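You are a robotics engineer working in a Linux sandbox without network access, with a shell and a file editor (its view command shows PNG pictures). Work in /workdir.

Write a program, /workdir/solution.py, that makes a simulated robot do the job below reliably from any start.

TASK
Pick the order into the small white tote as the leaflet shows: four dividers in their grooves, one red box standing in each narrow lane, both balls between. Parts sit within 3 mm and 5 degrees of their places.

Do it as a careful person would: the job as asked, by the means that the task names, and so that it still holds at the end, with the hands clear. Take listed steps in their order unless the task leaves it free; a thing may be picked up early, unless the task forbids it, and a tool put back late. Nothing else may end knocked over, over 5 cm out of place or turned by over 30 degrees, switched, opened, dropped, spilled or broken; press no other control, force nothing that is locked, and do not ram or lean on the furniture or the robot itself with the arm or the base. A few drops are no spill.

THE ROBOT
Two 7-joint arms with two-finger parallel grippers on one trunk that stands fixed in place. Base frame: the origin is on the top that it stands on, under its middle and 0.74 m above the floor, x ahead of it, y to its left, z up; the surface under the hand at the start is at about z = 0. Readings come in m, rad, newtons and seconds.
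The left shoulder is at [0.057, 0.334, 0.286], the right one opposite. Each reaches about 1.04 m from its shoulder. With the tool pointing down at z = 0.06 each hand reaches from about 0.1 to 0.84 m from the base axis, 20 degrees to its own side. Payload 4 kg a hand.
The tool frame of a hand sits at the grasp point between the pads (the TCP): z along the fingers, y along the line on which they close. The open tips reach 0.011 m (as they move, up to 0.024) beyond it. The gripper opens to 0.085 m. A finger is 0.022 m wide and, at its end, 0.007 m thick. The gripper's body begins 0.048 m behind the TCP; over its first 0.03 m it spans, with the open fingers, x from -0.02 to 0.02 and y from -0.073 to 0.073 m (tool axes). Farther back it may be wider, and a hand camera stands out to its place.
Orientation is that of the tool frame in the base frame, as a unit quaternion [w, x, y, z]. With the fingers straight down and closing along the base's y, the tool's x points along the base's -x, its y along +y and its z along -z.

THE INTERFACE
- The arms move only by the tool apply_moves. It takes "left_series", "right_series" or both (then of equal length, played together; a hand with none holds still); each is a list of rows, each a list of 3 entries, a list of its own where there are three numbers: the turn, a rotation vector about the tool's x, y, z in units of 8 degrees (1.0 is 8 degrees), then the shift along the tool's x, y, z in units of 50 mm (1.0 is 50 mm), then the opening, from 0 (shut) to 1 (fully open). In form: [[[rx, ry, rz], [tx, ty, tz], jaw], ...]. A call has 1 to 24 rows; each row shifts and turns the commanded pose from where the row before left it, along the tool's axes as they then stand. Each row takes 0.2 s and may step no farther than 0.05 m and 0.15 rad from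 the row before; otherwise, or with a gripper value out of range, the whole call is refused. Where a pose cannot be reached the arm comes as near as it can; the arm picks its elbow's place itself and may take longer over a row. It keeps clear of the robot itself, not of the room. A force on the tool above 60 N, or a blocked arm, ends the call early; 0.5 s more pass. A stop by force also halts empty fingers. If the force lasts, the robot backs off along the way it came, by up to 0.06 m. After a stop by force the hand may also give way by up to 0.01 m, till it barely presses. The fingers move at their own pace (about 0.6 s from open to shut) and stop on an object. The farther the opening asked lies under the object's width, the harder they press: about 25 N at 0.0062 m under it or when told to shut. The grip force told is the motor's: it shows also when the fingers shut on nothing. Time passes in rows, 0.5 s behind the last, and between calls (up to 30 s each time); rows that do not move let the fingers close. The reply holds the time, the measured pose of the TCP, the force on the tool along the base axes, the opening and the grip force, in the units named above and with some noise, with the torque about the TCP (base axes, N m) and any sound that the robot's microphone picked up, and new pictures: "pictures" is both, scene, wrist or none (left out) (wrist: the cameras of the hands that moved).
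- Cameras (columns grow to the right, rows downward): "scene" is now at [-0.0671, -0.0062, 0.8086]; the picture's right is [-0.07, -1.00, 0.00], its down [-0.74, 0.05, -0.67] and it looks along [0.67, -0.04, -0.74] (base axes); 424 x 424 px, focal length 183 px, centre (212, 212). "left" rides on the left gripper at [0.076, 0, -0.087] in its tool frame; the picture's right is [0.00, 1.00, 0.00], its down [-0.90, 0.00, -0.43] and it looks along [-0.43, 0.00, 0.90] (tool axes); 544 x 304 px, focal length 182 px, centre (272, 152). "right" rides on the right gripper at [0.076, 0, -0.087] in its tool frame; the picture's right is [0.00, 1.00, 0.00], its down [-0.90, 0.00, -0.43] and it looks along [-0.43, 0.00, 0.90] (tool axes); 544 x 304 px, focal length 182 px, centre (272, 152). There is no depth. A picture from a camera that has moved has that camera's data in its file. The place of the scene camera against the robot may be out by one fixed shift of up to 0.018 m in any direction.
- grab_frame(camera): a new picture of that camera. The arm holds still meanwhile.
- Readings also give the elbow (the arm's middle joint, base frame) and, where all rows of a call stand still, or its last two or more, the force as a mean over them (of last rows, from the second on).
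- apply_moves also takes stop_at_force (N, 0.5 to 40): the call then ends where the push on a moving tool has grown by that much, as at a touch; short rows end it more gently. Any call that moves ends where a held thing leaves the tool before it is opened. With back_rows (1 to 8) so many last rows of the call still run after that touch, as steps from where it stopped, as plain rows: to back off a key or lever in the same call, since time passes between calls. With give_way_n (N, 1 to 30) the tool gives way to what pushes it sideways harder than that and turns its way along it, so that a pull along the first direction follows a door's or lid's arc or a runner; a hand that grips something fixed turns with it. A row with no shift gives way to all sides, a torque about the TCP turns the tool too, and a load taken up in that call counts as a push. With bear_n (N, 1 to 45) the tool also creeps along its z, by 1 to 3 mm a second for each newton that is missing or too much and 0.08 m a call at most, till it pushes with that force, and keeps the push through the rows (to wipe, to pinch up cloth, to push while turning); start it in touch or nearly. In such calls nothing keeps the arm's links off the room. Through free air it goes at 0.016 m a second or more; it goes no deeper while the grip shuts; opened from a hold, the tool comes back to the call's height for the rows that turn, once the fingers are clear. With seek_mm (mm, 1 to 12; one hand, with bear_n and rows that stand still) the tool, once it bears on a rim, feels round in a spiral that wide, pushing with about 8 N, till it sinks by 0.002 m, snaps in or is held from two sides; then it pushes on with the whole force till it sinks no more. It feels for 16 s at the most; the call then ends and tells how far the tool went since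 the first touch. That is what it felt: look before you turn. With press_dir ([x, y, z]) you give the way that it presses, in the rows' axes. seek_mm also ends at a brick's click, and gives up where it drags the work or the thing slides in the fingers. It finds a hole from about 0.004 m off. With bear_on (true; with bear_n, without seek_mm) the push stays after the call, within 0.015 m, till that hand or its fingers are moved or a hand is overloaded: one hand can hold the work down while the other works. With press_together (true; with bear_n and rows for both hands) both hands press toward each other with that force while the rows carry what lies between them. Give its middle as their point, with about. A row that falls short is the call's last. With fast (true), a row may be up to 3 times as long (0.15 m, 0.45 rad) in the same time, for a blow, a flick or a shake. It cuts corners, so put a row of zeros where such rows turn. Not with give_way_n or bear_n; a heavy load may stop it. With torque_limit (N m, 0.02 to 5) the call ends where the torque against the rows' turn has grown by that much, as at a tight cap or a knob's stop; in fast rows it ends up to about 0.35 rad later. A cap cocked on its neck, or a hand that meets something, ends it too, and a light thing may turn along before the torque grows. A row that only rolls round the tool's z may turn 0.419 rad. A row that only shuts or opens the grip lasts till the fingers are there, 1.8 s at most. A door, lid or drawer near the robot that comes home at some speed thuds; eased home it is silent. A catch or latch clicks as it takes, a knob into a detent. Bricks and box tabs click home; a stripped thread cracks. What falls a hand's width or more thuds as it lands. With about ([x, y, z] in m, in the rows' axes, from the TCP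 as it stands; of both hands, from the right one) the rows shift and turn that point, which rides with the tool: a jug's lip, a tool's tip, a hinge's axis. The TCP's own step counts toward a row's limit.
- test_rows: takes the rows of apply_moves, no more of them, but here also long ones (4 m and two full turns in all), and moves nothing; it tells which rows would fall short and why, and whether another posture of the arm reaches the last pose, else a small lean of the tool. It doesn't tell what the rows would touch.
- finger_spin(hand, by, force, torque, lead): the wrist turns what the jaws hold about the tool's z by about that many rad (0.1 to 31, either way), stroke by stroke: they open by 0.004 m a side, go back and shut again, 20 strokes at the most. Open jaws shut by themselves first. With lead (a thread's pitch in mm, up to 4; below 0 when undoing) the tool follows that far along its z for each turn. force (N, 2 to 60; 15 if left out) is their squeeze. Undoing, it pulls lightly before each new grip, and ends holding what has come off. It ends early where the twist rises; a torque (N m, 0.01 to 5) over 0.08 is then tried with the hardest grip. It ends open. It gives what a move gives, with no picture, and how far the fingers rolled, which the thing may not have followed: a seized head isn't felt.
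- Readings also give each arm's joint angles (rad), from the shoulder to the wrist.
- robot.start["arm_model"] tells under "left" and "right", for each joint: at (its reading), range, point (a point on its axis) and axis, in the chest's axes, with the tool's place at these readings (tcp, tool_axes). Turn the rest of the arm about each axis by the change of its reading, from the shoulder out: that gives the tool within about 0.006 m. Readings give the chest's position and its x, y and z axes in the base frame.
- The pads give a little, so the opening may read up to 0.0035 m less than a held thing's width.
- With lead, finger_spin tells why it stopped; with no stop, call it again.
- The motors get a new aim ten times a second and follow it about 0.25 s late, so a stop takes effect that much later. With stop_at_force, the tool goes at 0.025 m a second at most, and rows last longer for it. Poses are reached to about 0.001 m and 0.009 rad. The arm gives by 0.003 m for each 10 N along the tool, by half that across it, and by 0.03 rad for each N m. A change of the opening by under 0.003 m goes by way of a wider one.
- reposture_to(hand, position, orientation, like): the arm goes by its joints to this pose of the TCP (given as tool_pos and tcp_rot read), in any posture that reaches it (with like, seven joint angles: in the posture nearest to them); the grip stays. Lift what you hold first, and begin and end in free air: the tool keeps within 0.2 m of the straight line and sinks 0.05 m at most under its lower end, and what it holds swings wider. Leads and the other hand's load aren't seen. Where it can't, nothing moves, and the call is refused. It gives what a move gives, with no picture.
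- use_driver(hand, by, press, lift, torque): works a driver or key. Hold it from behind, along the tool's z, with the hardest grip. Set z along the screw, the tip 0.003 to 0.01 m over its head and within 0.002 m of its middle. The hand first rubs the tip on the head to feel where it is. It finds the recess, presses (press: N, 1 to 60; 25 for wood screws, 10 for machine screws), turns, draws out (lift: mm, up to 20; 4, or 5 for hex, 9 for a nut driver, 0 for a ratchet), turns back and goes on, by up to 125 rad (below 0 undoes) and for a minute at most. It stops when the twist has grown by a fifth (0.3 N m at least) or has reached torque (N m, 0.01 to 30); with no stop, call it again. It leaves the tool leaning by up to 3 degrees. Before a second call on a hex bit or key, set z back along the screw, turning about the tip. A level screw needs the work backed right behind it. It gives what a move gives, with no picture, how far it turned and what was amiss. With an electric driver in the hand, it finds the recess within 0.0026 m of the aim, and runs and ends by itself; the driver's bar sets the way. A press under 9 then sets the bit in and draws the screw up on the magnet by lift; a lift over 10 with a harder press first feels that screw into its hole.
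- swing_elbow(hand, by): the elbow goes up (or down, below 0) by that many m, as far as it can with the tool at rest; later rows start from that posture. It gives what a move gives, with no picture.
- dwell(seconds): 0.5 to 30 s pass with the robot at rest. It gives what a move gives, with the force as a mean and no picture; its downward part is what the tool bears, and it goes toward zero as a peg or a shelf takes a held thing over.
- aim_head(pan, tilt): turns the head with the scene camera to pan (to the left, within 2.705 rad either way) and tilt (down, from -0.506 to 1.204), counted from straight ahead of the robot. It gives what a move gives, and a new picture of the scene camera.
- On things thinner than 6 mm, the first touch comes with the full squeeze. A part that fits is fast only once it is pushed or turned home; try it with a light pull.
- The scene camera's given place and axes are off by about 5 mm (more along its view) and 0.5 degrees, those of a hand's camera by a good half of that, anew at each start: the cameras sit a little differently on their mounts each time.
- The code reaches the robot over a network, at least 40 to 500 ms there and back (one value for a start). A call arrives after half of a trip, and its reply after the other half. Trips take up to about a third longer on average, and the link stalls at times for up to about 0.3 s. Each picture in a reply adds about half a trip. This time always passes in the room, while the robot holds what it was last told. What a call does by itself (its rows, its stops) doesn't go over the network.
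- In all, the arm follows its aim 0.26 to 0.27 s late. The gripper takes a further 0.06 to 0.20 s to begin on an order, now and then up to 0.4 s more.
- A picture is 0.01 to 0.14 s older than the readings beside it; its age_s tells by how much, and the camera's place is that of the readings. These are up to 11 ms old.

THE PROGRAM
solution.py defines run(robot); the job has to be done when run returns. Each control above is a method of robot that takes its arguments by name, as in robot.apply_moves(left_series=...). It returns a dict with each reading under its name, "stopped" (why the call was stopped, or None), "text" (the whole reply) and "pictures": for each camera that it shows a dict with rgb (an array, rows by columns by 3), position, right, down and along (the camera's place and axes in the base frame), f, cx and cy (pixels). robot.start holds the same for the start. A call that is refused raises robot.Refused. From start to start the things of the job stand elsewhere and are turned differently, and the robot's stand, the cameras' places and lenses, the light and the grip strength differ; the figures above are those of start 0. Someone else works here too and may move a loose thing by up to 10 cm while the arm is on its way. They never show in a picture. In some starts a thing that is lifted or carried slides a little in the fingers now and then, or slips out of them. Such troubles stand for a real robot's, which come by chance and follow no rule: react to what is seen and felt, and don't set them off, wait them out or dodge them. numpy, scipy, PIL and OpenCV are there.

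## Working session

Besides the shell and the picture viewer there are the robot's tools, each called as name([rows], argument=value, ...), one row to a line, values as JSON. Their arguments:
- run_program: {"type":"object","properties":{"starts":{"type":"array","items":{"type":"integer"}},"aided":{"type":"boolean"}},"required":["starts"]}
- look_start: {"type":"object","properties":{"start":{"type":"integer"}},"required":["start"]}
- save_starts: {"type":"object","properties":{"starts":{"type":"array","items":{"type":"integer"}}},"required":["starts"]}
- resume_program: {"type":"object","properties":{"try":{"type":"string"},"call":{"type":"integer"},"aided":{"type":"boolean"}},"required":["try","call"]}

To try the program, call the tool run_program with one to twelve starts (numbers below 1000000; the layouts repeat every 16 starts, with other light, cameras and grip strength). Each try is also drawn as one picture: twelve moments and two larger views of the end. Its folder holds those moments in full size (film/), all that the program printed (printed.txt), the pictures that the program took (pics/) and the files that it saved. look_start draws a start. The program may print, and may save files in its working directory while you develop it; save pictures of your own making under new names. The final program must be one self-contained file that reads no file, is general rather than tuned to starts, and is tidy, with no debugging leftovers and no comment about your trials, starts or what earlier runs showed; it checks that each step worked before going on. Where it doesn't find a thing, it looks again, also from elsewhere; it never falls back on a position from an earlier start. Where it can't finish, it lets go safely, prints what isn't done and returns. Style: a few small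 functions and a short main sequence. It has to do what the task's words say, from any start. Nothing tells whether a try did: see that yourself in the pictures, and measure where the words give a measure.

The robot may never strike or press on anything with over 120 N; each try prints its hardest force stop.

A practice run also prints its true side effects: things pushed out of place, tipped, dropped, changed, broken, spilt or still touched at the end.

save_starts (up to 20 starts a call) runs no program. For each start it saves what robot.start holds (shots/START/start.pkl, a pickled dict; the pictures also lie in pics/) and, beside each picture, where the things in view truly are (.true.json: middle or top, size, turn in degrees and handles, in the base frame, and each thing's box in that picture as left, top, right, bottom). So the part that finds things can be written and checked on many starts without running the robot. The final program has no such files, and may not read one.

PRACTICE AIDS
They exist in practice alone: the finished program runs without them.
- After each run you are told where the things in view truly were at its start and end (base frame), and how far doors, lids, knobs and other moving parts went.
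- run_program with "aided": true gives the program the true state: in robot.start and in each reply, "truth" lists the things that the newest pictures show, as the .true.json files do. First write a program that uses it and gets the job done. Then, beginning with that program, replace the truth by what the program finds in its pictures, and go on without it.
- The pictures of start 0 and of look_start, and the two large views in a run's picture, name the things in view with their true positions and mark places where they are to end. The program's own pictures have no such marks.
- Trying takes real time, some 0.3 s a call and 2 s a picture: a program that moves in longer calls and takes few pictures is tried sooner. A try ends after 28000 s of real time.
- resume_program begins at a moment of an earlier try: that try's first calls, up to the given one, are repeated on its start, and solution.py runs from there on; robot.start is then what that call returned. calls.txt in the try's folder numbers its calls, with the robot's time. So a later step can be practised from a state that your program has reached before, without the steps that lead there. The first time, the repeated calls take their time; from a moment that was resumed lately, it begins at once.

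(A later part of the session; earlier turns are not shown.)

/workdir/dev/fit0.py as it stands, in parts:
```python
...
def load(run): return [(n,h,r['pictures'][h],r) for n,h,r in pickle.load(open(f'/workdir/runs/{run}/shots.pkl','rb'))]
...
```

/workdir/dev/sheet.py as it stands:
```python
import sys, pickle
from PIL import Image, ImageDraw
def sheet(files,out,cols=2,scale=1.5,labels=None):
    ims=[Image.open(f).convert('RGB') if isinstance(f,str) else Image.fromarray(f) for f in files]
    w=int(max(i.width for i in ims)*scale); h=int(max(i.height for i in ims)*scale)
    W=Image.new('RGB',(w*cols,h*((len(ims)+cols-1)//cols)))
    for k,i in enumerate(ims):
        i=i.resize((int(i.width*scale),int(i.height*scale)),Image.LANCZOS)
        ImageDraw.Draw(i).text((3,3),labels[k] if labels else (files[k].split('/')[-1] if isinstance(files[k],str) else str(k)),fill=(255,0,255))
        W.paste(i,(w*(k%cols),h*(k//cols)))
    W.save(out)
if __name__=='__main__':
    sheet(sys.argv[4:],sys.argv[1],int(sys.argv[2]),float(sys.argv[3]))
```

run_program(starts=[0,1,2,3,5,6,7,9], aided=true)

```text
start 0: the program ran to its end; ended at 276 s after 151 calls; force stops 0; side effects: none; picture: runs/008_start0/film.png
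truly, at the start (base frame, m): short divider middle [0.44, 0.209, 0.036], turned 90.0 degrees; short divider middle [0.44, 0.251, 0.036], turned 90.0 degrees; short divider middle [0.44, 0.299, 0.036], turned 90.0 degrees; short divider middle [0.44, 0.341, 0.036], turned 90.0 degrees; small red box middle [0.475, -0.372, 0.05], turned -180.0 degrees; small red box middle [0.475, -0.317, 0.05], turned -180.0 degrees; small red box middle [0.475, -0.262, 0.05], turned -180.0 degrees; small red box middle [0.475, -0.207, 0.05], turned -180.0 degrees; toy football middle [0.595, 0.22, 0.029], turned 100.0 degrees; toy ball middle [0.595, 0.31, 0.029], turned 100.0 degrees; small order tote middle [0.475, 0.0, 0.038], turned 90.0 degrees; leaflet middle [0.212, -0.005, 0.133], turned 77.0 degrees
truly, at the end (base frame, m): short divider middle [0.472, -0.069, 0.036], turned 90.0 degrees; short divider middle [0.472, -0.034, 0.036], turned 90.0 degrees; short divider middle [0.473, 0.037, 0.036], turned 90.0 degrees; short divider middle [0.473, 0.072, 0.036], turned 90.0 degrees; small red box middle [0.471, -0.087, 0.05], turned 180.0 degrees; small red box middle [0.472, -0.054, 0.05], turned 180.0 degrees; small red box middle [0.472, 0.052, 0.05], turned 180.0 degrees; small red box middle [0.472, 0.091, 0.05], turned 180.0 degrees; toy football middle [0.503, 0.0, 0.03], turned 102.0 degrees; toy ball middle [0.445, 0.0, 0.03], turned 99.0 degrees; small order tote middle [0.473, 0.001, 0.038], turned 90.0 degrees; leaflet middle [0.212, -0.005, 0.133], turned 77.0 degrees
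pick ('divider', [-35, 209, 36], 90, 3)
   in hand [ -0.   0. -31.   0.   0.] z 0.067 t 9.6 w 0.0032 20.4
   seated at 0.0672
   NEW PLACE ('divider', [0, -70, 36], 90, 0) t 24.2
pick ('divider', [-35, 251, 36], 90, 3)
   in hand [  0.  -0. -32.   0.   0.] z 0.068 t 37.5 w 0.0031 20.2
   seated at 0.0681
   NEW PLACE ('divider', [-1, -36, 36], 90, 0) t 56.1
pick ('divider', [-35, 299, 36], 90, 3)
   in hand [  1.   0. -31.   1.   0.] z 0.067 t 66.6 w 0.0031 20.8
   seated at 0.0666
   NEW PLACE ('divider', [1, 36, 36], 90, 0) t 79.7
pick ('divider', [-35, 341, 36], 90, 3)
   in hand [  0.   0. -31.   0.   0.] z 0.067 t 93.1 w 0.0032 20.5
   seated at 0.0667
   NEW PLACE ('divider', [1, 70, 36], 90, 0) t 107.5
pick ('red box', [0, -207, 50], -180, 90)
   in hand [ -0.  -1. -48.  90.   0.] z 0.098 t 119.7 w 0.0196 24.5
   seated at 0.0979
   NEW PLACE ('red box', [0, 90, 50], 180, 90) t 134.0
pick ('red box', [0, -262, 50], -180, 90)
   in hand [ -0.  -1. -46.  90.   0.] z 0.096 t 146.1 w 0.0198 25.1
   seated at 0.0956
   NEW PLACE ('red box', [0, 52, 50], -180, 90) t 160.6
pick ('red box', [0, -317, 50], -180, 90)
   in hand [  0.  -1. -48.  91.   0.] z 0.098 t 172.6 w 0.0196 24.9
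   seated at 0.0978
   NEW PLACE ('red box', [0, -53, 50], -180, 90) t 186.7
pick ('red box', [0, -372, 50], -180, 90)
   in hand [ -0.   0. -47.  90.   0.] z 0.097 t 200.3 w 0.0196 25.2
   seated at 0.0987
   NEW PLACE ('red box', [-1, -87, 50], -180, 90) t 217.9
pick ('ootball', [120, 220, 29], 100, 46)
   in hand [  0.  -1. -13.  46.  10.] z 0.042 t 233.6 w 0.0496 24.5
   seated at 0.0904
   NEW PLACE ('ootball', [29, 0, 30], 99, 46) t 245.2
pick ('oy ball', [120, 310, 29], 100, 46)
   in hand [  0.  -1. -13.  45.   8.] z 0.042 t 257.3 w 0.0497 24.6
   seated at 0.0906
   NEW PLACE ('oy ball', [-30, 0, 30], 99, 45) t 269.6

start 1: the program ran to its end; ended at 308 s after 175 calls; force stops 0; side effects: none; picture: runs/008_start1/film.png
truly, at the start (base frame, m): short divider middle [0.44, 0.309, 0.036], turned 90.0 degrees; short divider middle [0.44, 0.351, 0.036], turned 90.0 degrees; short divider middle [0.44, 0.399, 0.036], turned 90.0 degrees; short divider middle [0.44, 0.441, 0.036], turned 90.0 degrees; small red box middle [0.475, -0.273, 0.05], turned 180.0 degrees; small red box middle [0.475, -0.218, 0.05], turned 180.0 degrees; small red box middle [0.475, -0.163, 0.05], turned 180.0 degrees; small red box middle [0.475, -0.108, 0.05], turned 180.0 degrees; toy football middle [0.595, 0.32, 0.029], turned 100.0 degrees; toy ball middle [0.595, 0.41, 0.029], turned 100.0 degrees; leaflet middle [0.197, -0.021, 0.133], turned 100.0 degrees; small order tote middle [0.475, 0.1, 0.038], turned 90.0 degrees
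truly, at the end (base frame, m): short divider middle [0.475, 0.031, 0.036], turned 90.0 degrees; short divider middle [0.475, 0.066, 0.036], turned 90.0 degrees; short divider middle [0.475, 0.137, 0.036], turned 90.0 degrees; short divider middle [0.476, 0.171, 0.036], turned 90.0 degrees; small red box middle [0.472, -0.068, 0.026], turned -179.0 degrees; small red box middle [0.473, 0.049, 0.05], turned 180.0 degrees; small red box middle [0.474, 0.151, 0.05], turned 180.0 degrees; small red box middle [0.475, 0.191, 0.05], turned 180.0 degrees; toy football middle [0.503, 0.099, 0.03], turned 100.0 degrees; toy ball middle [0.446, 0.099, 0.03], turned 99.0 degrees; small order tote middle [0.475, 0.102, 0.038], turned 90.0 degrees; leaflet middle [0.197, -0.021, 0.133], turned 100.0 degrees
, 3)
   in hand [  0.  -1. -31.   1.   0.] z 0.067 t 14.5 w 0.0034 23.9
   in hand [  0.   1. -34.   0.   0.] z 0.156 t 16.5 w 0.0034 23.8
   in hand [  0.  -1. -34.   0.   0.] z 0.142 t 20.4 w 0.0034 23.3
   seated at 0.0701
   NEW PLACE ('divider', [0, -71, 36], 90, 0) t 31.9
pick ('divider', [-35, 251, 36], 90, 3)
   in hand [  1.   1. -33.   0.   0.] z 0.068 t 44.3 w 0.0029 23.9
   seated at 0.0684
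   NEW PLACE ('divider', [1, -35, 36], 90, 0) t 61.4
pick ('divider', [-35, 299, 36], 90, 3)
   in hand [ -0.  -0. -31.   0.   0.] z 0.067 t 76.2 w 0.0032 23.8
   seated at 0.0673
   NEW PLACE ('divider', [0, 36, 36], 90, 0) t 92.0
pick ('divider', [-35, 341, 36], 90, 3)
   in hand [  1.   0. -31.   0.   0.] z 0.066 t 104.1 w 0.003 24.1
   seated at 0.0665
   NEW PLACE ('divider', [1, 70, 36], 90, 0) t 119.9
pick ('red box', [0, -208, 50], 180, 90)
   in hand [ -0.   1. -48.  89.   0.] z 0.098 t 134.4 w 0.0197 27.5
   seated at 0.0983
   NEW PLACE ('red box', [0, 90, 50], 180, 90) t 152.9
pick ('red box', [0, -263, 50], 180, 90)
   in hand [  0.   0. -47.  90.   0.] z 0.097 t 165.3 w 0.0197 28.0
   seated at 0.0969
   NEW PLACE ('red box', [0, 51, 50], 180, 90) t 183.0
pick ('red box', [0, -318, 50], 180, 90)
   in hand [ -1.   1. -48.  89.   0.] z 0.098 t 196.9 w 0.0194 27.3
   seated at 0.0976
   NEW PLACE ('red box', [-1, -51, 50], 180, 90) t 214.2
pick ('red box', [0, -373, 50], 180, 90)
   in hand [ -1.   0. -46.  89.   0.] z 0.096 t 226.2 w 0.0197 27.5
STOPPED stopped in row 8 (right hand): the held thing left the tool; the commanded pose is now the measured one 231.4 [0.4724 0.0149 0.2039]
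r [475.   12.5 205. ] d286 n8 err [-2.6  2.4 -1.1] [-0.23  0.   -0.11] F [0.1, 0.1, -0.1] w 0.0 j7 2.276 t 231.4 heard: thud
   NEW PLACE ('red box', [-3, -168, 26], -179, 159) t 236.5
LOST [('red box', [-3, -168, 26], -179, 159), ('red box', [-1, -51, 50], 180, 90), ('red box', [0, 51, 50], 180, 90), ('red box', [0, 91, 50], 180, 90)]
NOT THERE box 0 -0.372 [('red box', [-3, -168, 26], -179, 159), ('red box', [-1, -51, 50], 180, 90), ('red box', [0, 51, 50], 180, 90), ('red box', [0, 91, 50], 180, 90)]
pick ('ootball', [120, 220, 29], 100, 46)
   in hand [  0.  -2. -11.  45.   8.] z 0.04 t 256.6 w 0.0494 25.7
   seated at 0.0905
   NEW PLACE ('ootball', [30, -1, 30], 99, 45) t 272.8
pick ('oy ball', [120, 310, 29], 100, 46)
   in hand [ -0.   1. -11.  46.   9.] z 0.04 t 286.2 w 0.0496 27.3
   seated at 0.0905
   NEW PLACE ('oy ball', [-29, -1, 30], 99, 46) t 301.6

start 2: the program ran to its end; ended at 299 s after 176 calls; force stops 0; side effects: none; picture: runs/008_start2/film.png
truly, at the start (base frame, m): short divider middle [0.39, 0.259, 0.036], turned 90.0 degrees; short divider middle [0.39, 0.301, 0.036], turned 90.0 degrees; short divider middle [0.39, 0.349, 0.036], turned 90.0 degrees; short divider middle [0.39, 0.391, 0.036], turned 90.0 degrees; small red box middle [0.425, -0.322, 0.05], turned -180.0 degrees; small red box middle [0.425, -0.267, 0.05], turned -180.0 degrees; small red box middle [0.425, -0.212, 0.05], turned -180.0 degrees; small red box middle [0.425, -0.157, 0.05], turned -180.0 degrees; toy football middle [0.545, 0.27, 0.029], turned 100.0 degrees; toy ball middle [0.545, 0.36, 0.029], turned 100.0 degrees; small order tote middle [0.425, 0.05, 0.038], turned 90.0 degrees; leaflet middle [0.2, -0.04, 0.133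], turned 86.0 degrees
truly, at the end (base frame, m): short divider middle [0.424, -0.022, 0.036], turned 90.0 degrees; short divider middle [0.424, 0.014, 0.036], turned 90.0 degrees; short divider middle [0.423, 0.083, 0.036], turned 90.0 degrees; short divider middle [0.424, 0.118, 0.036], turned 90.0 degrees; small red box middle [0.424, -0.037, 0.05], turned -180.0 degrees; small red box middle [0.425, -0.005, 0.05], turned -180.0 degrees; small red box middle [0.424, 0.101, 0.05], turned -180.0 degrees; small red box middle [0.424, 0.135, 0.05], turned -180.0 degrees; toy football middle [0.452, 0.05, 0.03], turned 103.0 degrees; toy ball middle [0.396, 0.05, 0.03], turned 105.0 degrees; small order tote middle [0.423, 0.048, 0.038], turned 90.0 degrees; leaflet middle [0.2, -0.04, 0.133], turned 86.0 degrees
pick ('divider', [-35, 209, 36], 90, 3)
   in hand [  0.  -1. -31.   0.   0.] z 0.067 t 12.0 w 0.0029 22.8
   in hand [ -1.  -0. -34.   0.   0.] z 0.156 t 13.9 w 0.0029 22.4
   in hand [  1.   0. -34.   0.   0.] z 0.142 t 19.1 w 0.0029 22.6
   seated at 0.0705
   NEW PLACE ('divider', [1, -71, 36], 90, 0) t 26.4
pick ('divider', [-35, 251, 36], 90, 3)
   in hand [ -0.   1. -32.   1.   0.] z 0.068 t 38.2 w 0.0034 22.0
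   seated at 0.0681
   NEW PLACE ('divider', [-1, -34, 36], 90, 0) t 53.9
pick ('divider', [-35, 299, 36], 90, 3)
   in hand [  1.   1. -31.   0.   0.] z 0.066 t 67.0 w 0.0033 22.5
   seated at 0.0667
   NEW PLACE ('divider', [-1, 33, 36], 90, 0) t 83.1
pick ('divider', [-35, 341, 36], 90, 3)
   in hand [  1.   1. -33.   1.   0.] z 0.069 t 95.7 w 0.003 22.6
   in hand [  1.  -1. -33.   0.   0.] z 0.142 t 104.0 w 0.003 22.4
   seated at 0.0686
   NEW PLACE ('divider', [1, 70, 36], 90, 0) t 111.5
pick ('red box', [0, -207, 50], -180, 90)
   in hand [  1.   0. -47.  90.   0.] z 0.097 t 125.9 w 0.0197 26.6
   seated at 0.1147
   NEW PLACE ('red box', [0, 87, 50], -180, 90) t 142.9
pick ('red box', [0, -262, 50], -180, 90)
   in hand [  1.   1. -47.  89.   0.] z 0.097 t 156.4 w 0.0199 26.8
   seated at 0.0966
   NEW PLACE ('red box', [0, 53, 50], -180, 90) t 174.2
pick ('red box', [0, -317, 50], -180, 90)
   in hand [  1.   0. -48.  90.   0.] z 0.098 t 187.3 w 0.0195 26.5
   seated at 0.0981
   NEW PLACE ('red box', [2, -54, 50], -180, 90) t 204.5
pick ('red box', [0, -372, 50], -180, 90)
   in hand [  1.   0. -46.  89.   0.] z 0.096 t 218.6 w 0.0196 27.2
   seated at 0.0954
   NEW PLACE ('red box', [1, -87, 50], -180, 90) t 234.8
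pick ('ootball', [120, 220, 29], 100, 46)
   in hand [  0.   1. -11.  46.  10.] z 0.04 t 250.7 w 0.0495 24.9
   seated at 0.0902
   NEW PLACE ('ootball', [30, 0, 30], 100, 46) t 266.0
pick ('oy ball', [120, 310, 29], 100, 46)
   in hand [ -0.  -0. -12.  45.   9.] z 0.041 t 277.4 w 0.0493 26.9
   seated at 0.0905
   NEW PLACE ('oy ball', [-28, 0, 30], 104, 49) t 292.9

start 3: the program ran to its end; ended at 213 s after 167 calls; force stops 0; side effects: none; picture: runs/008_start3/film.png
truly, at the start (base frame, m): short divider middle [0.39, 0.259, 0.036], turned 90.0 degrees; short divider middle [0.39, 0.301, 0.036], turned 90.0 degrees; short divider middle [0.39, 0.349, 0.036], turned 90.0 degrees; short divider middle [0.39, 0.391, 0.036], turned 90.0 degrees; small red box middle [0.425, -0.323, 0.05], turned 180.0 degrees; small red box middle [0.425, -0.268, 0.05], turned 180.0 degrees; small red box middle [0.425, -0.213, 0.05], turned 180.0 degrees; small red box middle [0.425, -0.158, 0.05], turned 180.0 degrees; toy football middle [0.545, 0.27, 0.029], turned 100.0 degrees; toy ball middle [0.545, 0.36, 0.029], turned 100.0 degrees; small order tote middle [0.425, 0.05, 0.038], turned 90.0 degrees; leaflet middle [0.195, -0.017, 0.133], turned 81.0 degrees
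truly, at the end (base frame, m): short divider middle [0.425, 0.017, 0.036], turned 90.0 degrees; short divider middle [0.425, 0.087, 0.036], turned 90.0 degrees; short divider middle [0.425, 0.122, 0.036], turned 90.0 degrees; small red box middle [0.423, -0.038, 0.05], turned -180.0 degrees; small red box middle [0.424, -0.002, 0.05], turned -180.0 degrees; small red box middle [0.426, 0.105, 0.05], turned -180.0 degrees; small red box middle [0.425, 0.141, 0.05], turned 180.0 degrees; toy football middle [0.545, 0.27, 0.029], turned 100.0 degrees; toy ball middle [0.545, 0.36, 0.029], turned 100.0 degrees; leaflet middle [0.198, -0.02, 0.133], turned 78.0 degrees; small order tote middle [0.425, 0.052, 0.038], turned 90.0 degrees
 of reach, approached as far as the arm can: row 1 (row 1: joint 6, 7 at its end (1 is at the shoulder); short by 0.007 m and 0.0 rad) the left forearm leant on something, up to 26 N hardest press of base, trunk or arm so far: 74 N stops so far: 3
l [396.  50. 130.] d128 n4 err [-95.8  82.7  12.8] [ -5.03  -6.84 -36.44] F [0.1, 1.0, -1.2] w 0.0381 j7 -3.065 t 204.5 left hand out of reach, approached as far as the arm can: row 1 (row 1: joint 6, 7 at its end (1 is at the shoulder); short by 0.032 m and 0.0 rad) the left forearm leant on something, up to 19 N hardest press of base, trunk or arm so far: 74 N stops so far: 3
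l [396.  50. 130.] d127 n4 err [-95.6  82.2  12.9] [ -5.03  -6.85 -36.29] F [0.4, -0.2, 0.1] w 0.0381 j7 -3.068 t 205.3 left hand out of reach, approached as far as the arm can: row 1 (row 1: joint 6, 7 at its end (1 is at the shoulder); short by 0.031 m and 0.0 rad) the left forearm leant on something, up to 19 N hardest press of base, trunk or arm so far: 74 N stops so far: 3
l [396.  50. 130.] d127 n4 err [-95.9  82.   12. ] [ -5.45  -6.93 -36.9 ] F [-0.5, -0.2, 0.1] w 0.0381 j7 -3.054 t 206.1 left hand out of reach, approached as far as the arm can: row 1 (row 1: joint 6, 7 at its end (1 is at the shoulder); short by 0.03 m and 0.0 rad) the left forearm leant on something, up to 19 N hardest press of base, trunk or arm so far: 74 N stops so far: 3
l [396.  50.  70.] d145 n30 err [-93.9  78.8  70. ] [ -5.69  -7.18 -37.31] F [0.1, -0.1, -0.3] w 0.0381 j7 -3.058 t 208.1 left hand out of reach, approached as far as the arm can: row 1 (row 1: joint 6, 7 at its end (1 is at the shoulder); short by 0.004 m and 0.0 rad) the left forearm leant on something, up to 22 N hardest press of base, trunk or arm so far: 74 N stops so far: 3
   seated at 0.14
l [302.1 128.8 140. ] d0 n1 err [ 0.1 -0.1 -0.5] [ -5.86  -7.18 -37.15] F [-0.1, 0.3, 0.3] w 0.0539 j7 -3.056 t 209.1 the left forearm leant on something, up to 22 N hardest press of base, trunk or arm so far: 74 N stops so far: 3
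   NEW PLACE ('leaflet', [-226, -71, 133], 78, 0) t 209.1
l [302.2 128.7 150. ] d10 n1 err [-1.2  3.2 -2.9] [ -5.28  -6.93 -37.31] F [0.2, 0.3, -0.5] w 0.0539 j7 -3.053 t 209.9 the left forearm leant on something, up to 22 N hardest press of base, trunk or arm so far: 74 N stops so far: 3
l [425.  50. 200.] d158 n13 err [-80.9 -50.8  21.2] [ -5.14  -6.89 -37.35] F [0.5, -0.1, -0.5] w 0.0539 j7 -2.236 t 213.3 hardest press of base, trunk or arm so far: 74 N stops so far: 3

start 5: the program ran to its end; ended at 268 s after 170 calls; force stops 0; side effects: none; picture: runs/008_start5/film.png
truly, at the start (base frame, m): short divider middle [0.44, 0.259, 0.036], turned 90.0 degrees; short divider middle [0.44, 0.301, 0.036], turned 90.0 degrees; short divider middle [0.44, 0.349, 0.036], turned 90.0 degrees; short divider middle [0.44, 0.391, 0.036], turned 90.0 degrees; small red box middle [0.475, -0.322, 0.05], turned -180.0 degrees; small red box middle [0.475, -0.267, 0.05], turned -180.0 degrees; small red box middle [0.475, -0.212, 0.05], turned -180.0 degrees; small red box middle [0.475, -0.157, 0.05], turned -180.0 degrees; toy football middle [0.595, 0.27, 0.029], turned 100.0 degrees; toy ball middle [0.595, 0.36, 0.029], turned 100.0 degrees; small order tote middle [0.475, 0.05, 0.038], turned 90.0 degrees; leaflet middle [0.204, -0.017, 0.133], turned 79.0 degrees
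truly, at the end (base frame, m): short divider middle [0.474, -0.018, 0.036], turned 90.0 degrees; short divider middle [0.474, 0.017, 0.036], turned 90.0 degrees; short divider middle [0.473, 0.087, 0.036], turned 90.0 degrees; short divider middle [0.473, 0.123, 0.036], turned 90.0 degrees; small red box middle [0.471, -0.038, 0.05], turned -180.0 degrees; small red box middle [0.473, -0.003, 0.05], turned -180.0 degrees; small red box middle [0.474, 0.101, 0.05], turned -180.0 degrees; small red box middle [0.473, 0.141, 0.05], turned -180.0 degrees; toy football middle [0.502, 0.052, 0.03], turned 100.0 degrees; toy ball middle [0.446, 0.051, 0.03], turned 98.0 degrees; small order tote middle [0.473, 0.052, 0.038], turned 90.0 degrees; leaflet middle [0.204, -0.017, 0.133], turned 79.0 degrees
pick ('divider', [-35, 209, 36], 90, 3)
   in hand [  1.   1. -31.   0.   0.] z 0.067 t 9.7 w 0.0029 24.1
   seated at 0.0672
   NEW PLACE ('divider', [1, -70, 36], 90, 0) t 24.6
pick ('divider', [-35, 251, 36], 90, 3)
   in hand [  1.   1. -32.   1.   0.] z 0.068 t 37.2 w 0.0032 23.4
   seated at 0.0681
   NEW PLACE ('divider', [2, -37, 36], 90, 0) t 51.5
pick ('divider', [-35, 299, 36], 90, 3)
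   in hand [ -0.   0. -31.   0.   0.] z 0.067 t 62.2 w 0.0032 23.3
   seated at 0.0673
   NEW PLACE ('divider', [0, 34, 36], 90, 0) t 76.5
pick ('divider', [-35, 341, 36], 90, 3)
   in hand [ -1.   0. -30.   1.   0.] z 0.066 t 88.5 w 0.0034 24.1
   seated at 0.0661
   NEW PLACE ('divider', [-1, 70, 36], 90, 0) t 102.3
pick ('red box', [0, -207, 50], -180, 90)
   in hand [ -1.  -0. -47.  90.   0.] z 0.097 t 114.5 w 0.0197 27.3
   seated at 0.0982
   NEW PLACE ('red box', [0, 90, 50], -179, 90) t 130.4
pick ('red box', [0, -262, 50], -180, 90)
   in hand [  1.  -1. -48.  91.   0.] z 0.098 t 140.9 w 0.0198 27.8
   seated at 0.0977
   NEW PLACE ('red box', [2, 51, 50], -180, 90) t 157.1
pick ('red box', [0, -317, 50], -180, 90)
   in hand [  1.  -1. -48.  91.   0.] z 0.098 t 168.8 w 0.0198 27.8
   seated at 0.0974
   NEW PLACE ('red box', [1, -53, 50], -180, 90) t 182.5
pick ('red box', [0, -372, 50], -180, 90)
   in hand [ -1.   0. -47.  90.   0.] z 0.097 t 193.2 w 0.0194 27.5
   seated at 0.0993
   NEW PLACE ('red box', [-1, -88, 50], -180, 90) t 206.8
pick ('ootball', [120, 220, 29], 100, 46)
   in hand [  0.   0. -11.  45.   8.] z 0.04 t 222.2 w 0.0496 27.6
   seated at 0.0901
   NEW PLACE ('ootball', [28, 2, 30], 97, 45) t 235.6
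pick ('oy ball', [120, 310, 29], 100, 46)
   in hand [  0.  -0. -12.  46.  10.] z 0.041 t 250.1 w 0.0496 27.6
   seated at 0.0903
   NEW PLACE ('divider', [-1, -33, 36], 90, 0) t 262.1
   NEW PLACE ('oy ball', [-29, 1, 30], 98, 45) t 262.1

start 6: the program ran to its end; ended at 305 s after 198 calls; force stops 0; side effects: none; picture: runs/008_start6/film.png
truly, at the start (base frame, m): short divider middle [0.53, 0.402, 0.036], turned 45.0 degrees; short divider middle [0.559, 0.432, 0.036], turned 45.0 degrees; short divider middle [0.594, 0.466, 0.036], turned 45.0 degrees; short divider middle [0.623, 0.495, 0.036], turned 45.0 degrees; small red box middle [0.143, -0.034, 0.05], turned 135.0 degrees; small red box middle [0.182, 0.005, 0.05], turned 135.0 degrees; small red box middle [0.221, 0.044, 0.05], turned 135.0 degrees; small red box middle [0.26, 0.083, 0.05], turned 135.0 degrees; toy football middle [0.647, 0.3, 0.029], turned 55.0 degrees; toy ball middle [0.711, 0.364, 0.029], turned 55.0 degrees; leaflet middle [0.246, 0.54, 0.133], turned 42.0 degrees; small order tote middle [0.407, 0.23, 0.038], turned 45.0 degrees
truly, at the end (base frame, m): short divider middle [0.358, 0.181, 0.036], turned 45.0 degrees; short divider middle [0.382, 0.207, 0.036], turned 45.0 degrees; short divider middle [0.431, 0.256, 0.036], turned 45.0 degrees; short divider middle [0.455, 0.281, 0.036], turned 45.0 degrees; small red box middle [0.35, 0.173, 0.05], turned 135.0 degrees; small red box middle [0.372, 0.197, 0.05], turned 135.0 degrees; small red box middle [0.443, 0.269, 0.051], turned 135.0 degrees; small red box middle [0.391, 0.219, 0.05], turned 134.0 degrees; toy football middle [0.492, 0.263, 0.089], turned 55.0 degrees; toy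 ball middle [0.711, 0.364, 0.029], turned 55.0 degrees; small order tote middle [0.406, 0.231, 0.038], turned 45.0 degrees; leaflet middle [0.246, 0.54, 0.133], turned 42.0 degrees
.3, 0.4] w 0.0721 j7 -3.063 t 289.5 left hand out of reach, approached as far as the arm can: row 1 (row 1: joint 7 at its end (1 is at the shoulder); short by 0.01 m and 0.0 rad)
l [711. 364. 150.] d69 n4 err [-31.7 -36.8 -36.3] [  0.31  -0.74 -12.59] F [0.6, 0.0, -0.4] w 0.038 j7 -3.06 t 292.1 left hand out of reach, approached as far as the arm can: row 1 (row 1: joint 7 at its end (1 is at the shoulder); short by 0.009 m and 0.0 rad)
l [386.5 250.5 150. ] d305 n8 err [23.1 65.9 -6.4] [  0.26  -0.64 -12.84] F [-0.2, 0.1, -0.4] w 0.038 j7 -2.342 t 294.5 left hand out of reach, approached as far as the arm can: row 8 (row 8: the arm would meet the other arm; short by 0.033 m and 0.0 rad)
l [386.5 250.5 130. ] d71 n2 err [23.4 66.2 13.6] [  0.33  -0.49 -12.73] F [-0.7, 0.3, 0.5] w 0.038 j7 -2.344 t 295.6 left hand out of reach, approached as far as the arm can: row 1 (row 1: the arm would meet the other arm; short by 0.035 m and 0.0 rad)
l [386.5 250.5 130. ] d72 n2 err [23.4 66.1 13.6] [  0.33  -0.49 -12.73] F [0.3, 0.1, 0.1] w 0.038 j7 -2.344 t 296.7 left hand out of reach, approached as far as the arm can: row 1 (row 1: the arm would meet the other arm; short by 0.035 m and 0.0 rad)
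l [386.5 250.5 130. ] d71 n2 err [23.4 66.1 13.6] [  0.33  -0.49 -12.73] F [-0.1, -0.4, 0.5] w 0.038 j7 -2.344 t 297.7 left hand out of reach, approached as far as the arm can: row 1 (row 1: the arm would meet the other arm; short by 0.037 m and 0.0 rad)
l [386.5 250.5 130. ] d71 n2 err [23.4 66.1 13.6] [  0.33  -0.49 -12.73] F [-0.2, 0.0, -0.5] w 0.038 j7 -2.344 t 298.8 left hand out of reach, approached as far as the arm can: row 1 (row 1: the arm would meet the other arm; short by 0.038 m and 0.0 rad)
l [386.5 250.5  70. ] d102 n21 err [23.4 66.1 73.6] [  0.33  -0.49 -12.73] F [-0.3, 0.3, 0.5] w 0.038 j7 -2.344 t 301.0 left hand out of reach, approached as far as the arm can: row 1 (row 1: the arm would meet the other arm; short by 0.004 m and 0.0 rad)
   seated at 0.1436
l [409.9 316.6 150. ] d6 n1 err [ 0.   0.  -6.4] [  0.33  -0.49 -12.73] F [0.3, -0.4, -0.2] w 0.054 j7 -2.344 t 303.3 left hand out of reach, approached as far as the arm can: row 1 (row 1: the arm would meet the other arm; short by 0.007 m and 0.0 rad)
l [407. 230. 200.] d103 n13 err [  2.9  86.6 -56.4] [-0.12 -0.62 77.27] F [0.4, 0.0, -0.1] w 0.054 j7 -2.344 t 304.4 left hand out of reach, approached as far as the arm can: row 1 (row 1: the arm would meet the other arm; short by 0.009 m and 0.122 rad)

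start 7: the program ran to its end; ended at 233 s after 169 calls; force stops 0; side effects: none; picture: runs/008_start7/film.png
truly, at the start (base frame, m): short divider middle [0.44, 0.309, 0.036], turned 90.0 degrees; short divider middle [0.44, 0.351, 0.036], turned 90.0 degrees; short divider middle [0.44, 0.399, 0.036], turned 90.0 degrees; short divider middle [0.44, 0.441, 0.036], turned 90.0 degrees; small red box middle [0.475, -0.272, 0.05], turned -180.0 degrees; small red box middle [0.475, -0.217, 0.05], turned -180.0 degrees; small red box middle [0.475, -0.162, 0.05], turned -180.0 degrees; small red box middle [0.475, -0.107, 0.05], turned -180.0 degrees; toy football middle [0.595, 0.32, 0.029], turned 100.0 degrees; toy ball middle [0.595, 0.41, 0.029], turned 100.0 degrees; small order tote middle [0.475, 0.1, 0.038], turned 90.0 degrees; leaflet middle [0.22, -0.01, 0.133], turned 87.0 degrees
truly, at the end (base frame, m): short divider middle [0.472, 0.028, 0.036], turned 90.0 degrees; short divider middle [0.472, 0.063, 0.036], turned 90.0 degrees; short divider middle [0.473, 0.133, 0.036], turned 90.0 degrees; short divider middle [0.472, 0.169, 0.036], turned 90.0 degrees; small red box middle [0.472, 0.01, 0.05], turned 180.0 degrees; small red box middle [0.473, 0.044, 0.05], turned 178.0 degrees; small red box middle [0.471, 0.148, 0.05], turned 179.0 degrees; small red box middle [0.473, 0.183, 0.05], turned 180.0 degrees; toy football middle [0.502, 0.101, 0.03], turned 102.0 degrees; toy ball middle [0.445, 0.099, 0.03], turned 102.0 degrees; small order tote middle [0.473, 0.098, 0.038], turned 90.0 degrees; leaflet middle [0.22, -0.01, 0.133], turned 87.0 degrees
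pick ('divider', [-35, 209, 36], 90, 3)
   in hand [ -1.   0. -30.   0.   0.] z 0.066 t 8.7 w 0.0033 28.1
   seated at 0.0658
   NEW PLACE ('divider', [-1, -70, 36], 90, 0) t 19.8
pick ('divider', [-35, 251, 36], 90, 3)
   in hand [  0.   0. -31.   0.   0.] z 0.067 t 30.6 w 0.0033 29.1
   seated at 0.0672
   NEW PLACE ('divider', [-1, -35, 36], 90, 1) t 43.8
pick ('divider', [-35, 299, 36], 90, 3)
   in hand [  0.   0. -31.   1.   0.] z 0.067 t 54.1 w 0.0031 28.4
   seated at 0.0663
   NEW PLACE ('divider', [0, 34, 36], 90, 0) t 66.0
pick ('divider', [-35, 341, 36], 90, 3)
   in hand [ -0.   1. -30.   0.   0.] z 0.066 t 75.5 w 0.0033 28.4
   in hand [ -0.  -1. -30.   0.   0.] z 0.142 t 80.8 w 0.0033 28.1
   seated at 0.0655
   NEW PLACE ('divider', [0, 70, 36], 90, 0) t 86.6
pick ('red box', [0, -207, 50], -180, 90)
   in hand [ -1.  -1. -46.  91.   0.] z 0.096 t 97.0 w 0.0196 32.4
   seated at 0.0971
   NEW PLACE ('red box', [0, 87, 50], 180, 90) t 109.9
pick ('red box', [0, -262, 50], -180, 90)
   in hand [ -1.  -0. -48.  90.   0.] z 0.098 t 122.4 w 0.0196 33.0
   seated at 0.0982
   NEW PLACE ('red box', [-2, 51, 50], -180, 90) t 134.2
pick ('red box', [0, -317, 50], -180, 90)
   in hand [  1.   1. -47.  90.   0.] z 0.097 t 144.7 w 0.0197 32.9
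   seated at 0.0967
   NEW PLACE ('red box', [2, -52, 50], -180, 90) t 158.4
pick ('red box', [0, -372, 50], -180, 90)
   in hand [ -0.   1. -47.  90.   0.] z 0.097 t 168.7 w 0.0195 32.9
   seated at 0.0966
   NEW PLACE ('red box', [0, -89, 50], -180, 91) t 180.8
pick ('ootball', [120, 220, 29], 100, 46)
   in hand [  0.   0. -12.  45.   8.] z 0.041 t 193.3 w 0.0494 32.0
   seated at 0.0904
   NEW PLACE ('ootball', [28, 1, 30], 99, 46) t 205.0
pick ('oy ball', [120, 310, 29], 100, 46)
   in hand [  0.  -1. -12.  47.  12.] z 0.041 t 217.3 w 0.0497 29.5
   seated at 0.0905
   NEW PLACE ('red box', [-2, -56, 50], 178, 90) t 228.6
   NEW PLACE ('oy ball', [-30, -1, 30], 102, 47) t 228.6

start 9: the program ran to its end; ended at 217 s after 165 calls; force stops 0; side effects: none; picture: runs/008_start9/film.png
truly, at the start (base frame, m): short divider middle [0.44, 0.309, 0.036], turned 90.0 degrees; short divider middle [0.44, 0.351, 0.036], turned 90.0 degrees; short divider middle [0.44, 0.399, 0.036], turned 90.0 degrees; short divider middle [0.44, 0.441, 0.036], turned 90.0 degrees; small red box middle [0.475, -0.273, 0.05], turned 180.0 degrees; small red box middle [0.475, -0.218, 0.05], turned 180.0 degrees; small red box middle [0.475, -0.163, 0.05], turned 180.0 degrees; small red box middle [0.475, -0.108, 0.05], turned 180.0 degrees; toy football middle [0.595, 0.32, 0.029], turned 100.0 degrees; toy ball middle [0.595, 0.41, 0.029], turned 100.0 degrees; leaflet middle [0.215, -0.021, 0.133], turned 108.0 degrees; small order tote middle [0.475, 0.1, 0.038], turned 90.0 degrees
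truly, at the end (base frame, m): short divider middle [0.478, 0.017, 0.048], turned 88.0 degrees; short divider middle [0.535, 0.381, 0.016], turned 138.0 degrees; short divider middle [0.481, 0.122, 0.041], turned 88.0 degrees; short divider middle [0.482, 0.157, 0.039], turned 88.0 degrees; small red box middle [0.481, -0.073, 0.027], turned 180.0 degrees; small red box middle [0.481, 0.04, 0.096], turned 167.0 degrees; small red box middle [0.477, 0.074, 0.058], turned 154.0 degrees; small red box middle [0.488, 0.283, 0.026], turned -177.0 degrees; toy football middle [0.512, 0.094, 0.037], turned 163.0 degrees; toy ball middle [0.446, 0.1, 0.127], turned 98.0 degrees; small order tote middle [0.479, 0.087, 0.045], turned 88.0 degrees; leaflet middle [0.215, -0.021, 0.133], turned 108.0 degrees
, [0, -208, 50], 180, 90)
   in hand [  0.   1. -47.  89.   0.] z 0.097 t 91.9 w 0.0193 32.9
r [475.  187.5 190. ] d13 n1 err [ 2.3 -0.8  3.2] [ 0.11 -0.11 -0.11] F [0.3, 0.2, -0.2] w 0.0223 j7 2.103 t 97.0 heard: thud
   seated at 0.169
   NEW PLACE ('divider', [0, -86, 48], 91, 5) t 102.5
   NEW PLACE ('divider', [59, 275, 23], 78, 55) t 102.5
   NEW PLACE ('divider', [-1, 19, 41], 91, 4) t 102.5
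   NEW PLACE ('divider', [-1, 53, 39], 91, 5) t 102.5
   NEW PLACE ('red box', [15, 185, 27], -175, 17) t 102.5
   NEW PLACE ('er tote', [0, -17, 45], 91, 4) t 102.5
pick ('red box', [0, -263, 50], 180, 90)
   in hand [  1.  -0. -47.  90.   0.] z 0.097 t 111.7 w 0.0195 33.1
   seated at 0.161
   NEW PLACE ('red box', [2, 51, 114], -180, 88) t 124.9
   NEW PLACE ('red box', [-2, -20, 61], 154, 91) t 125.9
   NEW PLACE ('red box', [4, -16, 58], 155, 86) t 128.6
pick ('red box', [0, -318, 50], 180, 90)
   in hand [ -0.  -1. -47.  90.   0.] z 0.097 t 134.3 w 0.0195 32.5
   in hand [  1.   1. -47.  90.   0.] z 0.195 t 140.0 w 0.0195 32.7
   in hand [  6.   1. -45.  89.   0.] z 0.186 t 144.4 w 0.0195 33.1
   seated at 0.1863
   NEW PLACE ('divider', [4, 22, 41], 89, 4) t 146.4
   NEW PLACE ('divider', [6, 56, 39], 89, 4) t 146.4
   NEW PLACE ('red box', [4, -48, 95], -178, 94) t 146.4
   NEW PLACE ('red box', [8, -11, 57], 159, 86) t 146.4
pick ('red box', [0, -373, 50], 180, 90)
   in hand [ -1.   1. -48.  90.   0.] z 0.098 t 155.3 w 0.0197 33.3
   seated at 0.1724
   NEW PLACE ('red box', [-1, -89, 124], -180, 88) t 165.6
   NEW PLACE ('red box', [-2, -139, 101], 179, 49) t 166.4
   NEW PLACE ('red box', [6, -173, 27], 180, 157) t 168.1
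pick ('ootball', [120, 220, 29], 100, 46)
   in hand [ -0.  -0. -13.  45.   9.] z 0.042 t 178.1 w 0.0495 32.7
   in hand [  0.   0. -10.  73.  23.] z 0.116 t 184.6 w 0.0495 32.4
   seated at 0.0921
   NEW PLACE ('red box', [5, -60, 97], 168, 92) t 190.1
   NEW PLACE ('red box', [1, -28, 59], 154, 88) t 190.1
   NEW PLACE ('ootball', [31, -3, 70], 115, 86) t 190.1
   NEW PLACE ('er tote', [5, -13, 45], 88, 4) t 190.1
   NEW PLACE ('ootball', [38, -6, 37], 163, 93) t 191.3
pick ('oy ball', [120, 311, 29], 102, 48)
   in hand [ -0.   1. -12.  48.  11.] z 0.041 t 200.7 w 0.0497 29.9
   in hand [-0.  1. -7. 47. 10.] z 0.131 t 207.6 w 0.0497 30.9
   in hand [ 0.  1.  3. 47.  7.] z 0.123 t 210.3 w 0.0497 29.7
   seated at 0.1231
   NEW PLACE ('divider', [60, 281, 16], 138, 86) t 212.2
   NEW PLACE ('oy ball', [-29, 0, 127], 98, 47) t 212.2
```

```bash
cd /workdir; ls runs
```

```text
002_start1
003_start8
004_start8
005_start8
006_start8
007_start4
008_start0
008_start1
008_start2
008_start3
008_start5
008_start6
008_start7
008_start9
```

```bash
cd /workdir/runs; for s in 3 9 6; do echo == $s; cut -c1-290 008_start$s/printed.txt | grep -v "out of reach" | head -$((s==6?3:22)); done; grep -m3 "out of reach" 008_start6/printed.txt | cut -c1-300;  grep -m2 "out of reach" 008_start3/printed.txt | cut -c1-300; python3 - <<'EOF'
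import sys; sys.path.insert(0,'/workdir/dev')
from fit0 import load
from sheet import sheet
ims=[];lab=[]
for run in('008_start1','008_start3','008_start9'):
    S=load(run)
    for i,s in enumerate(S):
        if s[0]=='lost': ims.append(s[2]['rgb']); lab.append(run+' %d'%i)
S=load('008_start2'); 
for s in S:
    if s[0] in('over box','side box') and len(ims)<6: ims.append(s[2]['rgb']); lab.append('s2 '+s[0])
sheet(ims,'/tmp/a.png',2,1.5,lab)
EOF
```

```text
== 3
pick ('divider', [-35, 209, 36], 90, 3)
   in hand [ -1.  -1. -30.   0.   0.] z 0.066 t 8.3 w 0.0031 36.2
   in hand [ -1.   1. -30.   0.   0.] z 0.156 t 9.9 w 0.0031 36.4
   in hand [ -1.  -0. -35.   0.   0.] z 0.154 t 12.3 w 0.0031 36.5
   seated at 0.0717
   NEW PLACE ('divider', [-1, -70, 36], 90, 0) t 19.8
pick ('divider', [-35, 251, 36], 90, 3)
   in hand [ -0.   0. -32.   0.   0.] z 0.068 t 28.7 w 0.0034 35.9
   seated at 0.0674
   NEW PLACE ('divider', [0, -35, 36], 90, 0) t 40.1
pick ('divider', [-35, 299, 36], 90, 3)
   in hand [ -1.  -1. -31.   0.   0.] z 0.067 t 48.2 w 0.0034 36.7
   seated at 0.0673
   NEW PLACE ('divider', [-1, 36, 36], 90, 0) t 58.2
pick ('divider', [-35, 341, 36], 90, 3)
   in hand [  0.   1. -31.   0.   0.] z 0.067 t 66.7 w 0.0034 36.4
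   seated at 0.0671
   NEW PLACE ('divider', [0, 70, 36], 90, 0) t 78.8
pick ('red box', [0, -208, 50], 180, 90)
   in hand [  0.   1. -48.  89.   0.] z 0.098 t 88.1 w 0.0196 40.8
   seated at 0.0973
   NEW PLACE ('red box', [0, 90, 50], 180, 90) t 99.5
== 9
pick ('divider', [-35, 209, 36], 90, 3)
   in hand [  0.  -1. -31.   0.   0.] z 0.067 t 9.1 w 0.0032 28.5
   seated at 0.0744
   NEW PLACE ('divider', [1, -70, 36], 91, 0) t 22.6
pick ('divider', [-35, 251, 36], 90, 3)
   in hand [ -1.   0. -31.   0.   0.] z 0.067 t 31.8 w 0.0032 28.7
   seated at 0.1338
   NEW PLACE ('divider', [1, -36, 87], 92, 8) t 42.0
pick ('divider', [-35, 299, 36], 90, 3)
   in hand [  0.  -1. -31.   1.   0.] z 0.067 t 51.7 w 0.0033 29.1
   seated at 0.1226
   NEW PLACE ('divider', [-1, 36, 36], 90, 0) t 60.7
pick ('divider', [-35, 341, 36], 90, 3)
   in hand [  0.  -1. -30.   0.   0.] z 0.066 t 71.2 w 0.0034 28.7
   seated at 0.0663
   NEW PLACE ('divider', [0, 69, 36], 91, 0) t 81.6
pick ('red box', [0, -208, 50], 180, 90)
   in hand [  0.   1. -47.  89.   0.] z 0.097 t 91.9 w 0.0193 32.9
r [475.  187.5 190. ] d13 n1 err [ 2.3 -0.8  3.2] [ 0.11 -0.11 -0.11] F [0.3, 0.2, -0.2] w 0.0223 j7 2.103 t 97.0 heard: thud
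   seated at 0.169
   NEW PLACE ('divider', [0, -86, 48], 91, 5) t 102.5
   NEW PLACE ('divider', [59, 275, 23], 78, 55) t 102.5
== 6
pick ('divider', [-35, 209, 36], 90, 3)
   in hand [  1.   0. -31.   0.   0.] z 0.067 t 12.7 w 0.0034 16.8
   seated at 0.0668
r [468.9 291.9 205. ] d298 n8 err [-29.8 -32.2   0.5] [ 0.42 -0.18 -0.03] F [0.3, -0.7, -0.6] w 0.0197 j7 1.36 t 146.3 right hand out of reach, approached as far as the arm can: row 7 (row 7: joint 4 at its end (1 is at the shoulder); short by 0.006 m and 0.0 rad)
r [468.9 291.9 190. ] d46 n2 err [-29.7 -31.2  13.8] [ 0.53 -0.22 -0.03] F [0.2, 0.1, -0.4] w 0.0197 j7 1.358 t 147.6 right hand out of reach, approached as far as the arm can: row 1 (row 1: joint 4 at its end (1 is at the shoulder); short by 0.022 m and 0.0 rad)
r [468.9 291.9 190. ] d45 n2 err [-27.8 -29.9  12.8] [ 0.74 -0.31 -0.03] F [0.0, -0.3, -0.4] w 0.0197 j7 1.36 t 148.9 right hand out of reach, approached as far as the arm can: row 1 (row 1: joint 4 at its end (1 is at the shoulder); short by 0.021 m and 0.0 rad)
l [545. 270. 150.] d152 n13 err [-45.2  22.1  24.9] [  0.08   0.08 -32.87] F [0.1, -0.8, -0.5] w 0.0724 j7 -3.065 t 167.1 left hand out of reach, approached as far as the arm can: row 9 (row 9: joint 6, 7 at its end (1 is at the shoulder); short by 0.009 m and 0.087 rad)
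l [545. 270.  81.] d107 n3 err [-43.2  18.3  83.8] [  0.08  -0.41 -33.38] F [0.8, 0.1, -1.1] w 0.0724 j7 -3.058 t 168.0 left hand out of reach, approached as far as the arm can: row 1 (row 1: joint 6, 7 at its end (1 is at the shoulder); short by 0.024 m and 0.0 rad)
```

View /tmp/a.png

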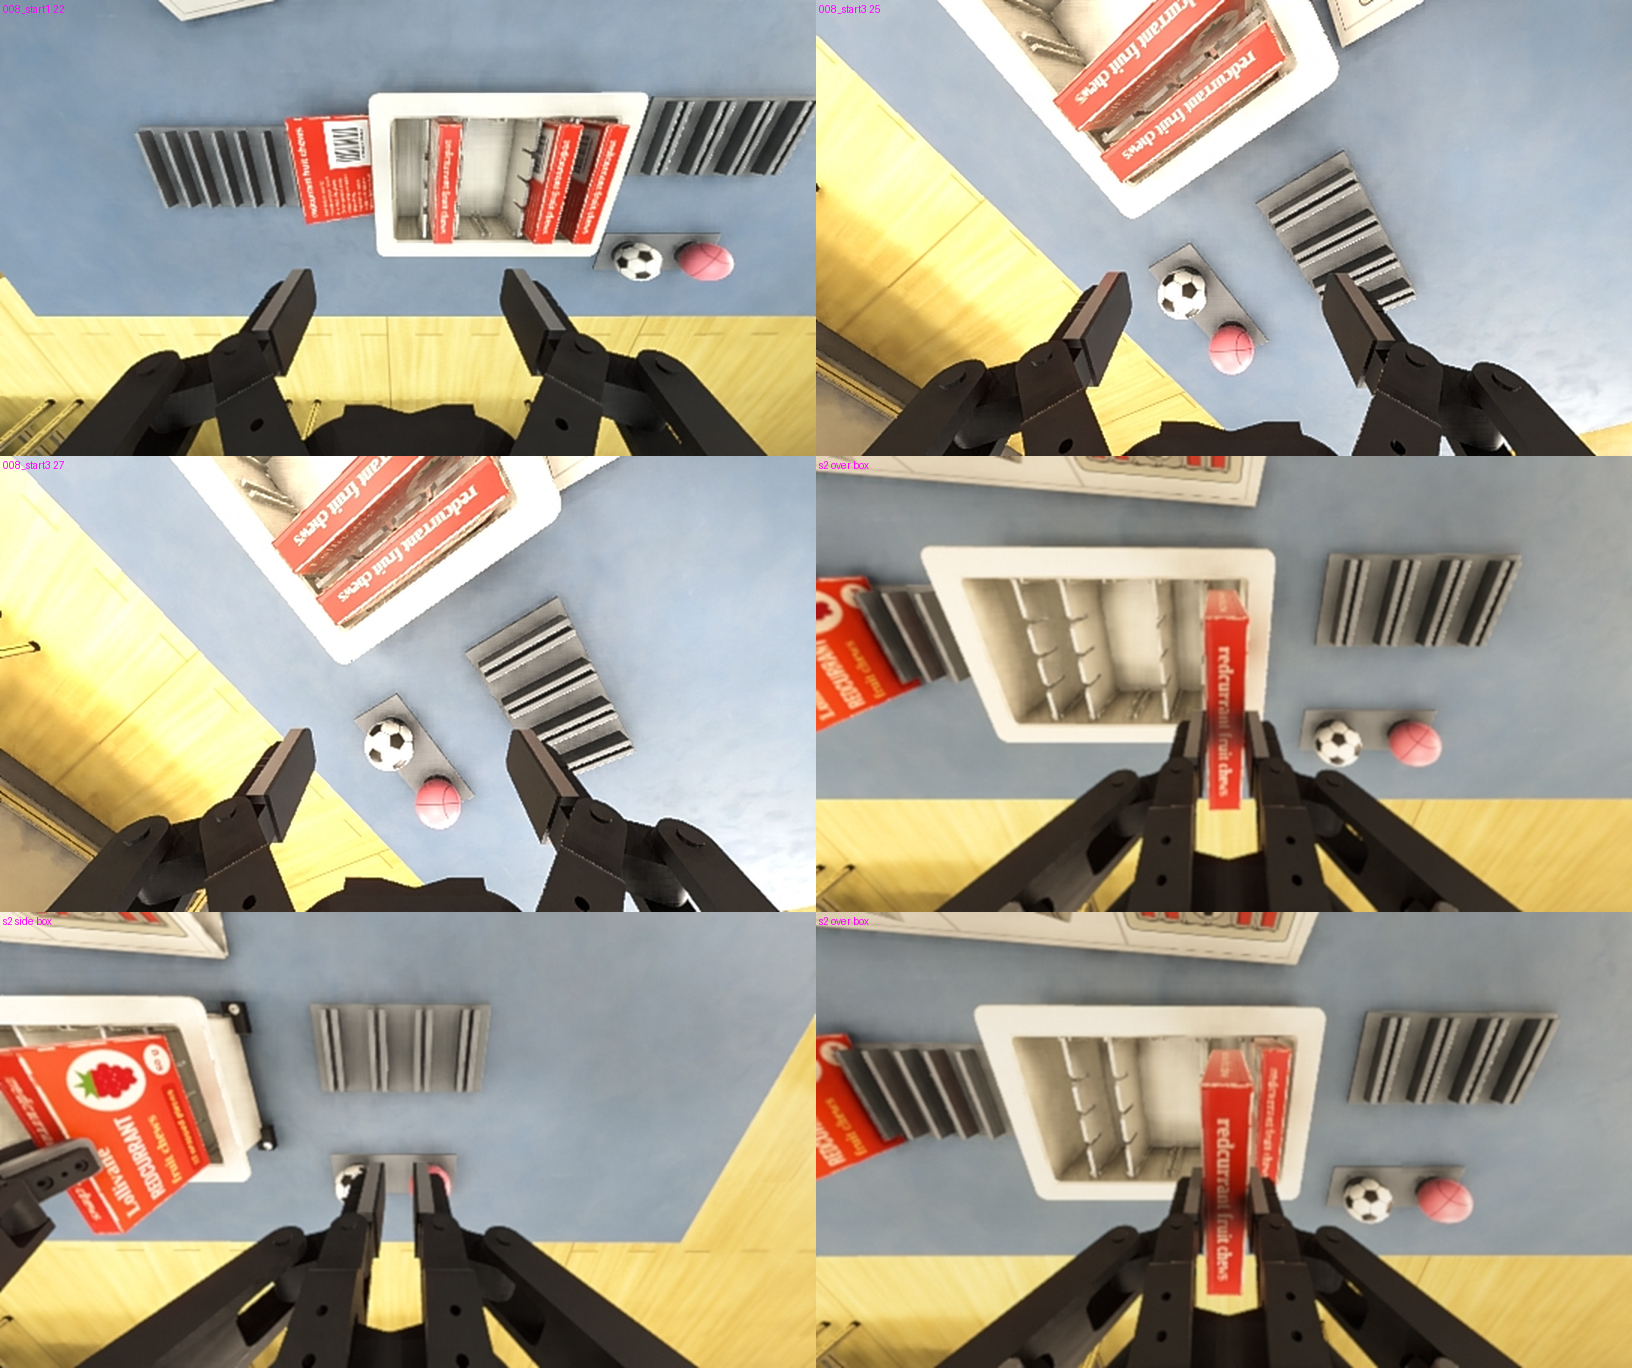

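save_starts(starts=[16,19,22,35,38,54,70,86])

```text
shots/16: start.pkl, pics/000_scene.true.json, pics/000_right.true.json, pics/000_left.true.json
shots/19: start.pkl, pics/000_scene.true.json, pics/000_right.true.json, pics/000_left.true.json
shots/22: start.pkl, pics/000_scene.true.json, pics/000_right.true.json, pics/000_left.true.json
shots/35: start.pkl, pics/000_scene.true.json, pics/000_right.true.json, pics/000_left.true.json
shots/38: start.pkl, pics/000_scene.true.json, pics/000_right.true.json, pics/000_left.true.json
shots/54: start.pkl, pics/000_scene.true.json, pics/000_right.true.json, pics/000_left.true.json
shots/70: start.pkl, pics/000_scene.true.json, pics/000_right.true.json, pics/000_left.true.json
shots/86: start.pkl, pics/000_scene.true.json, pics/000_right.true.json, pics/000_left.true.json
```

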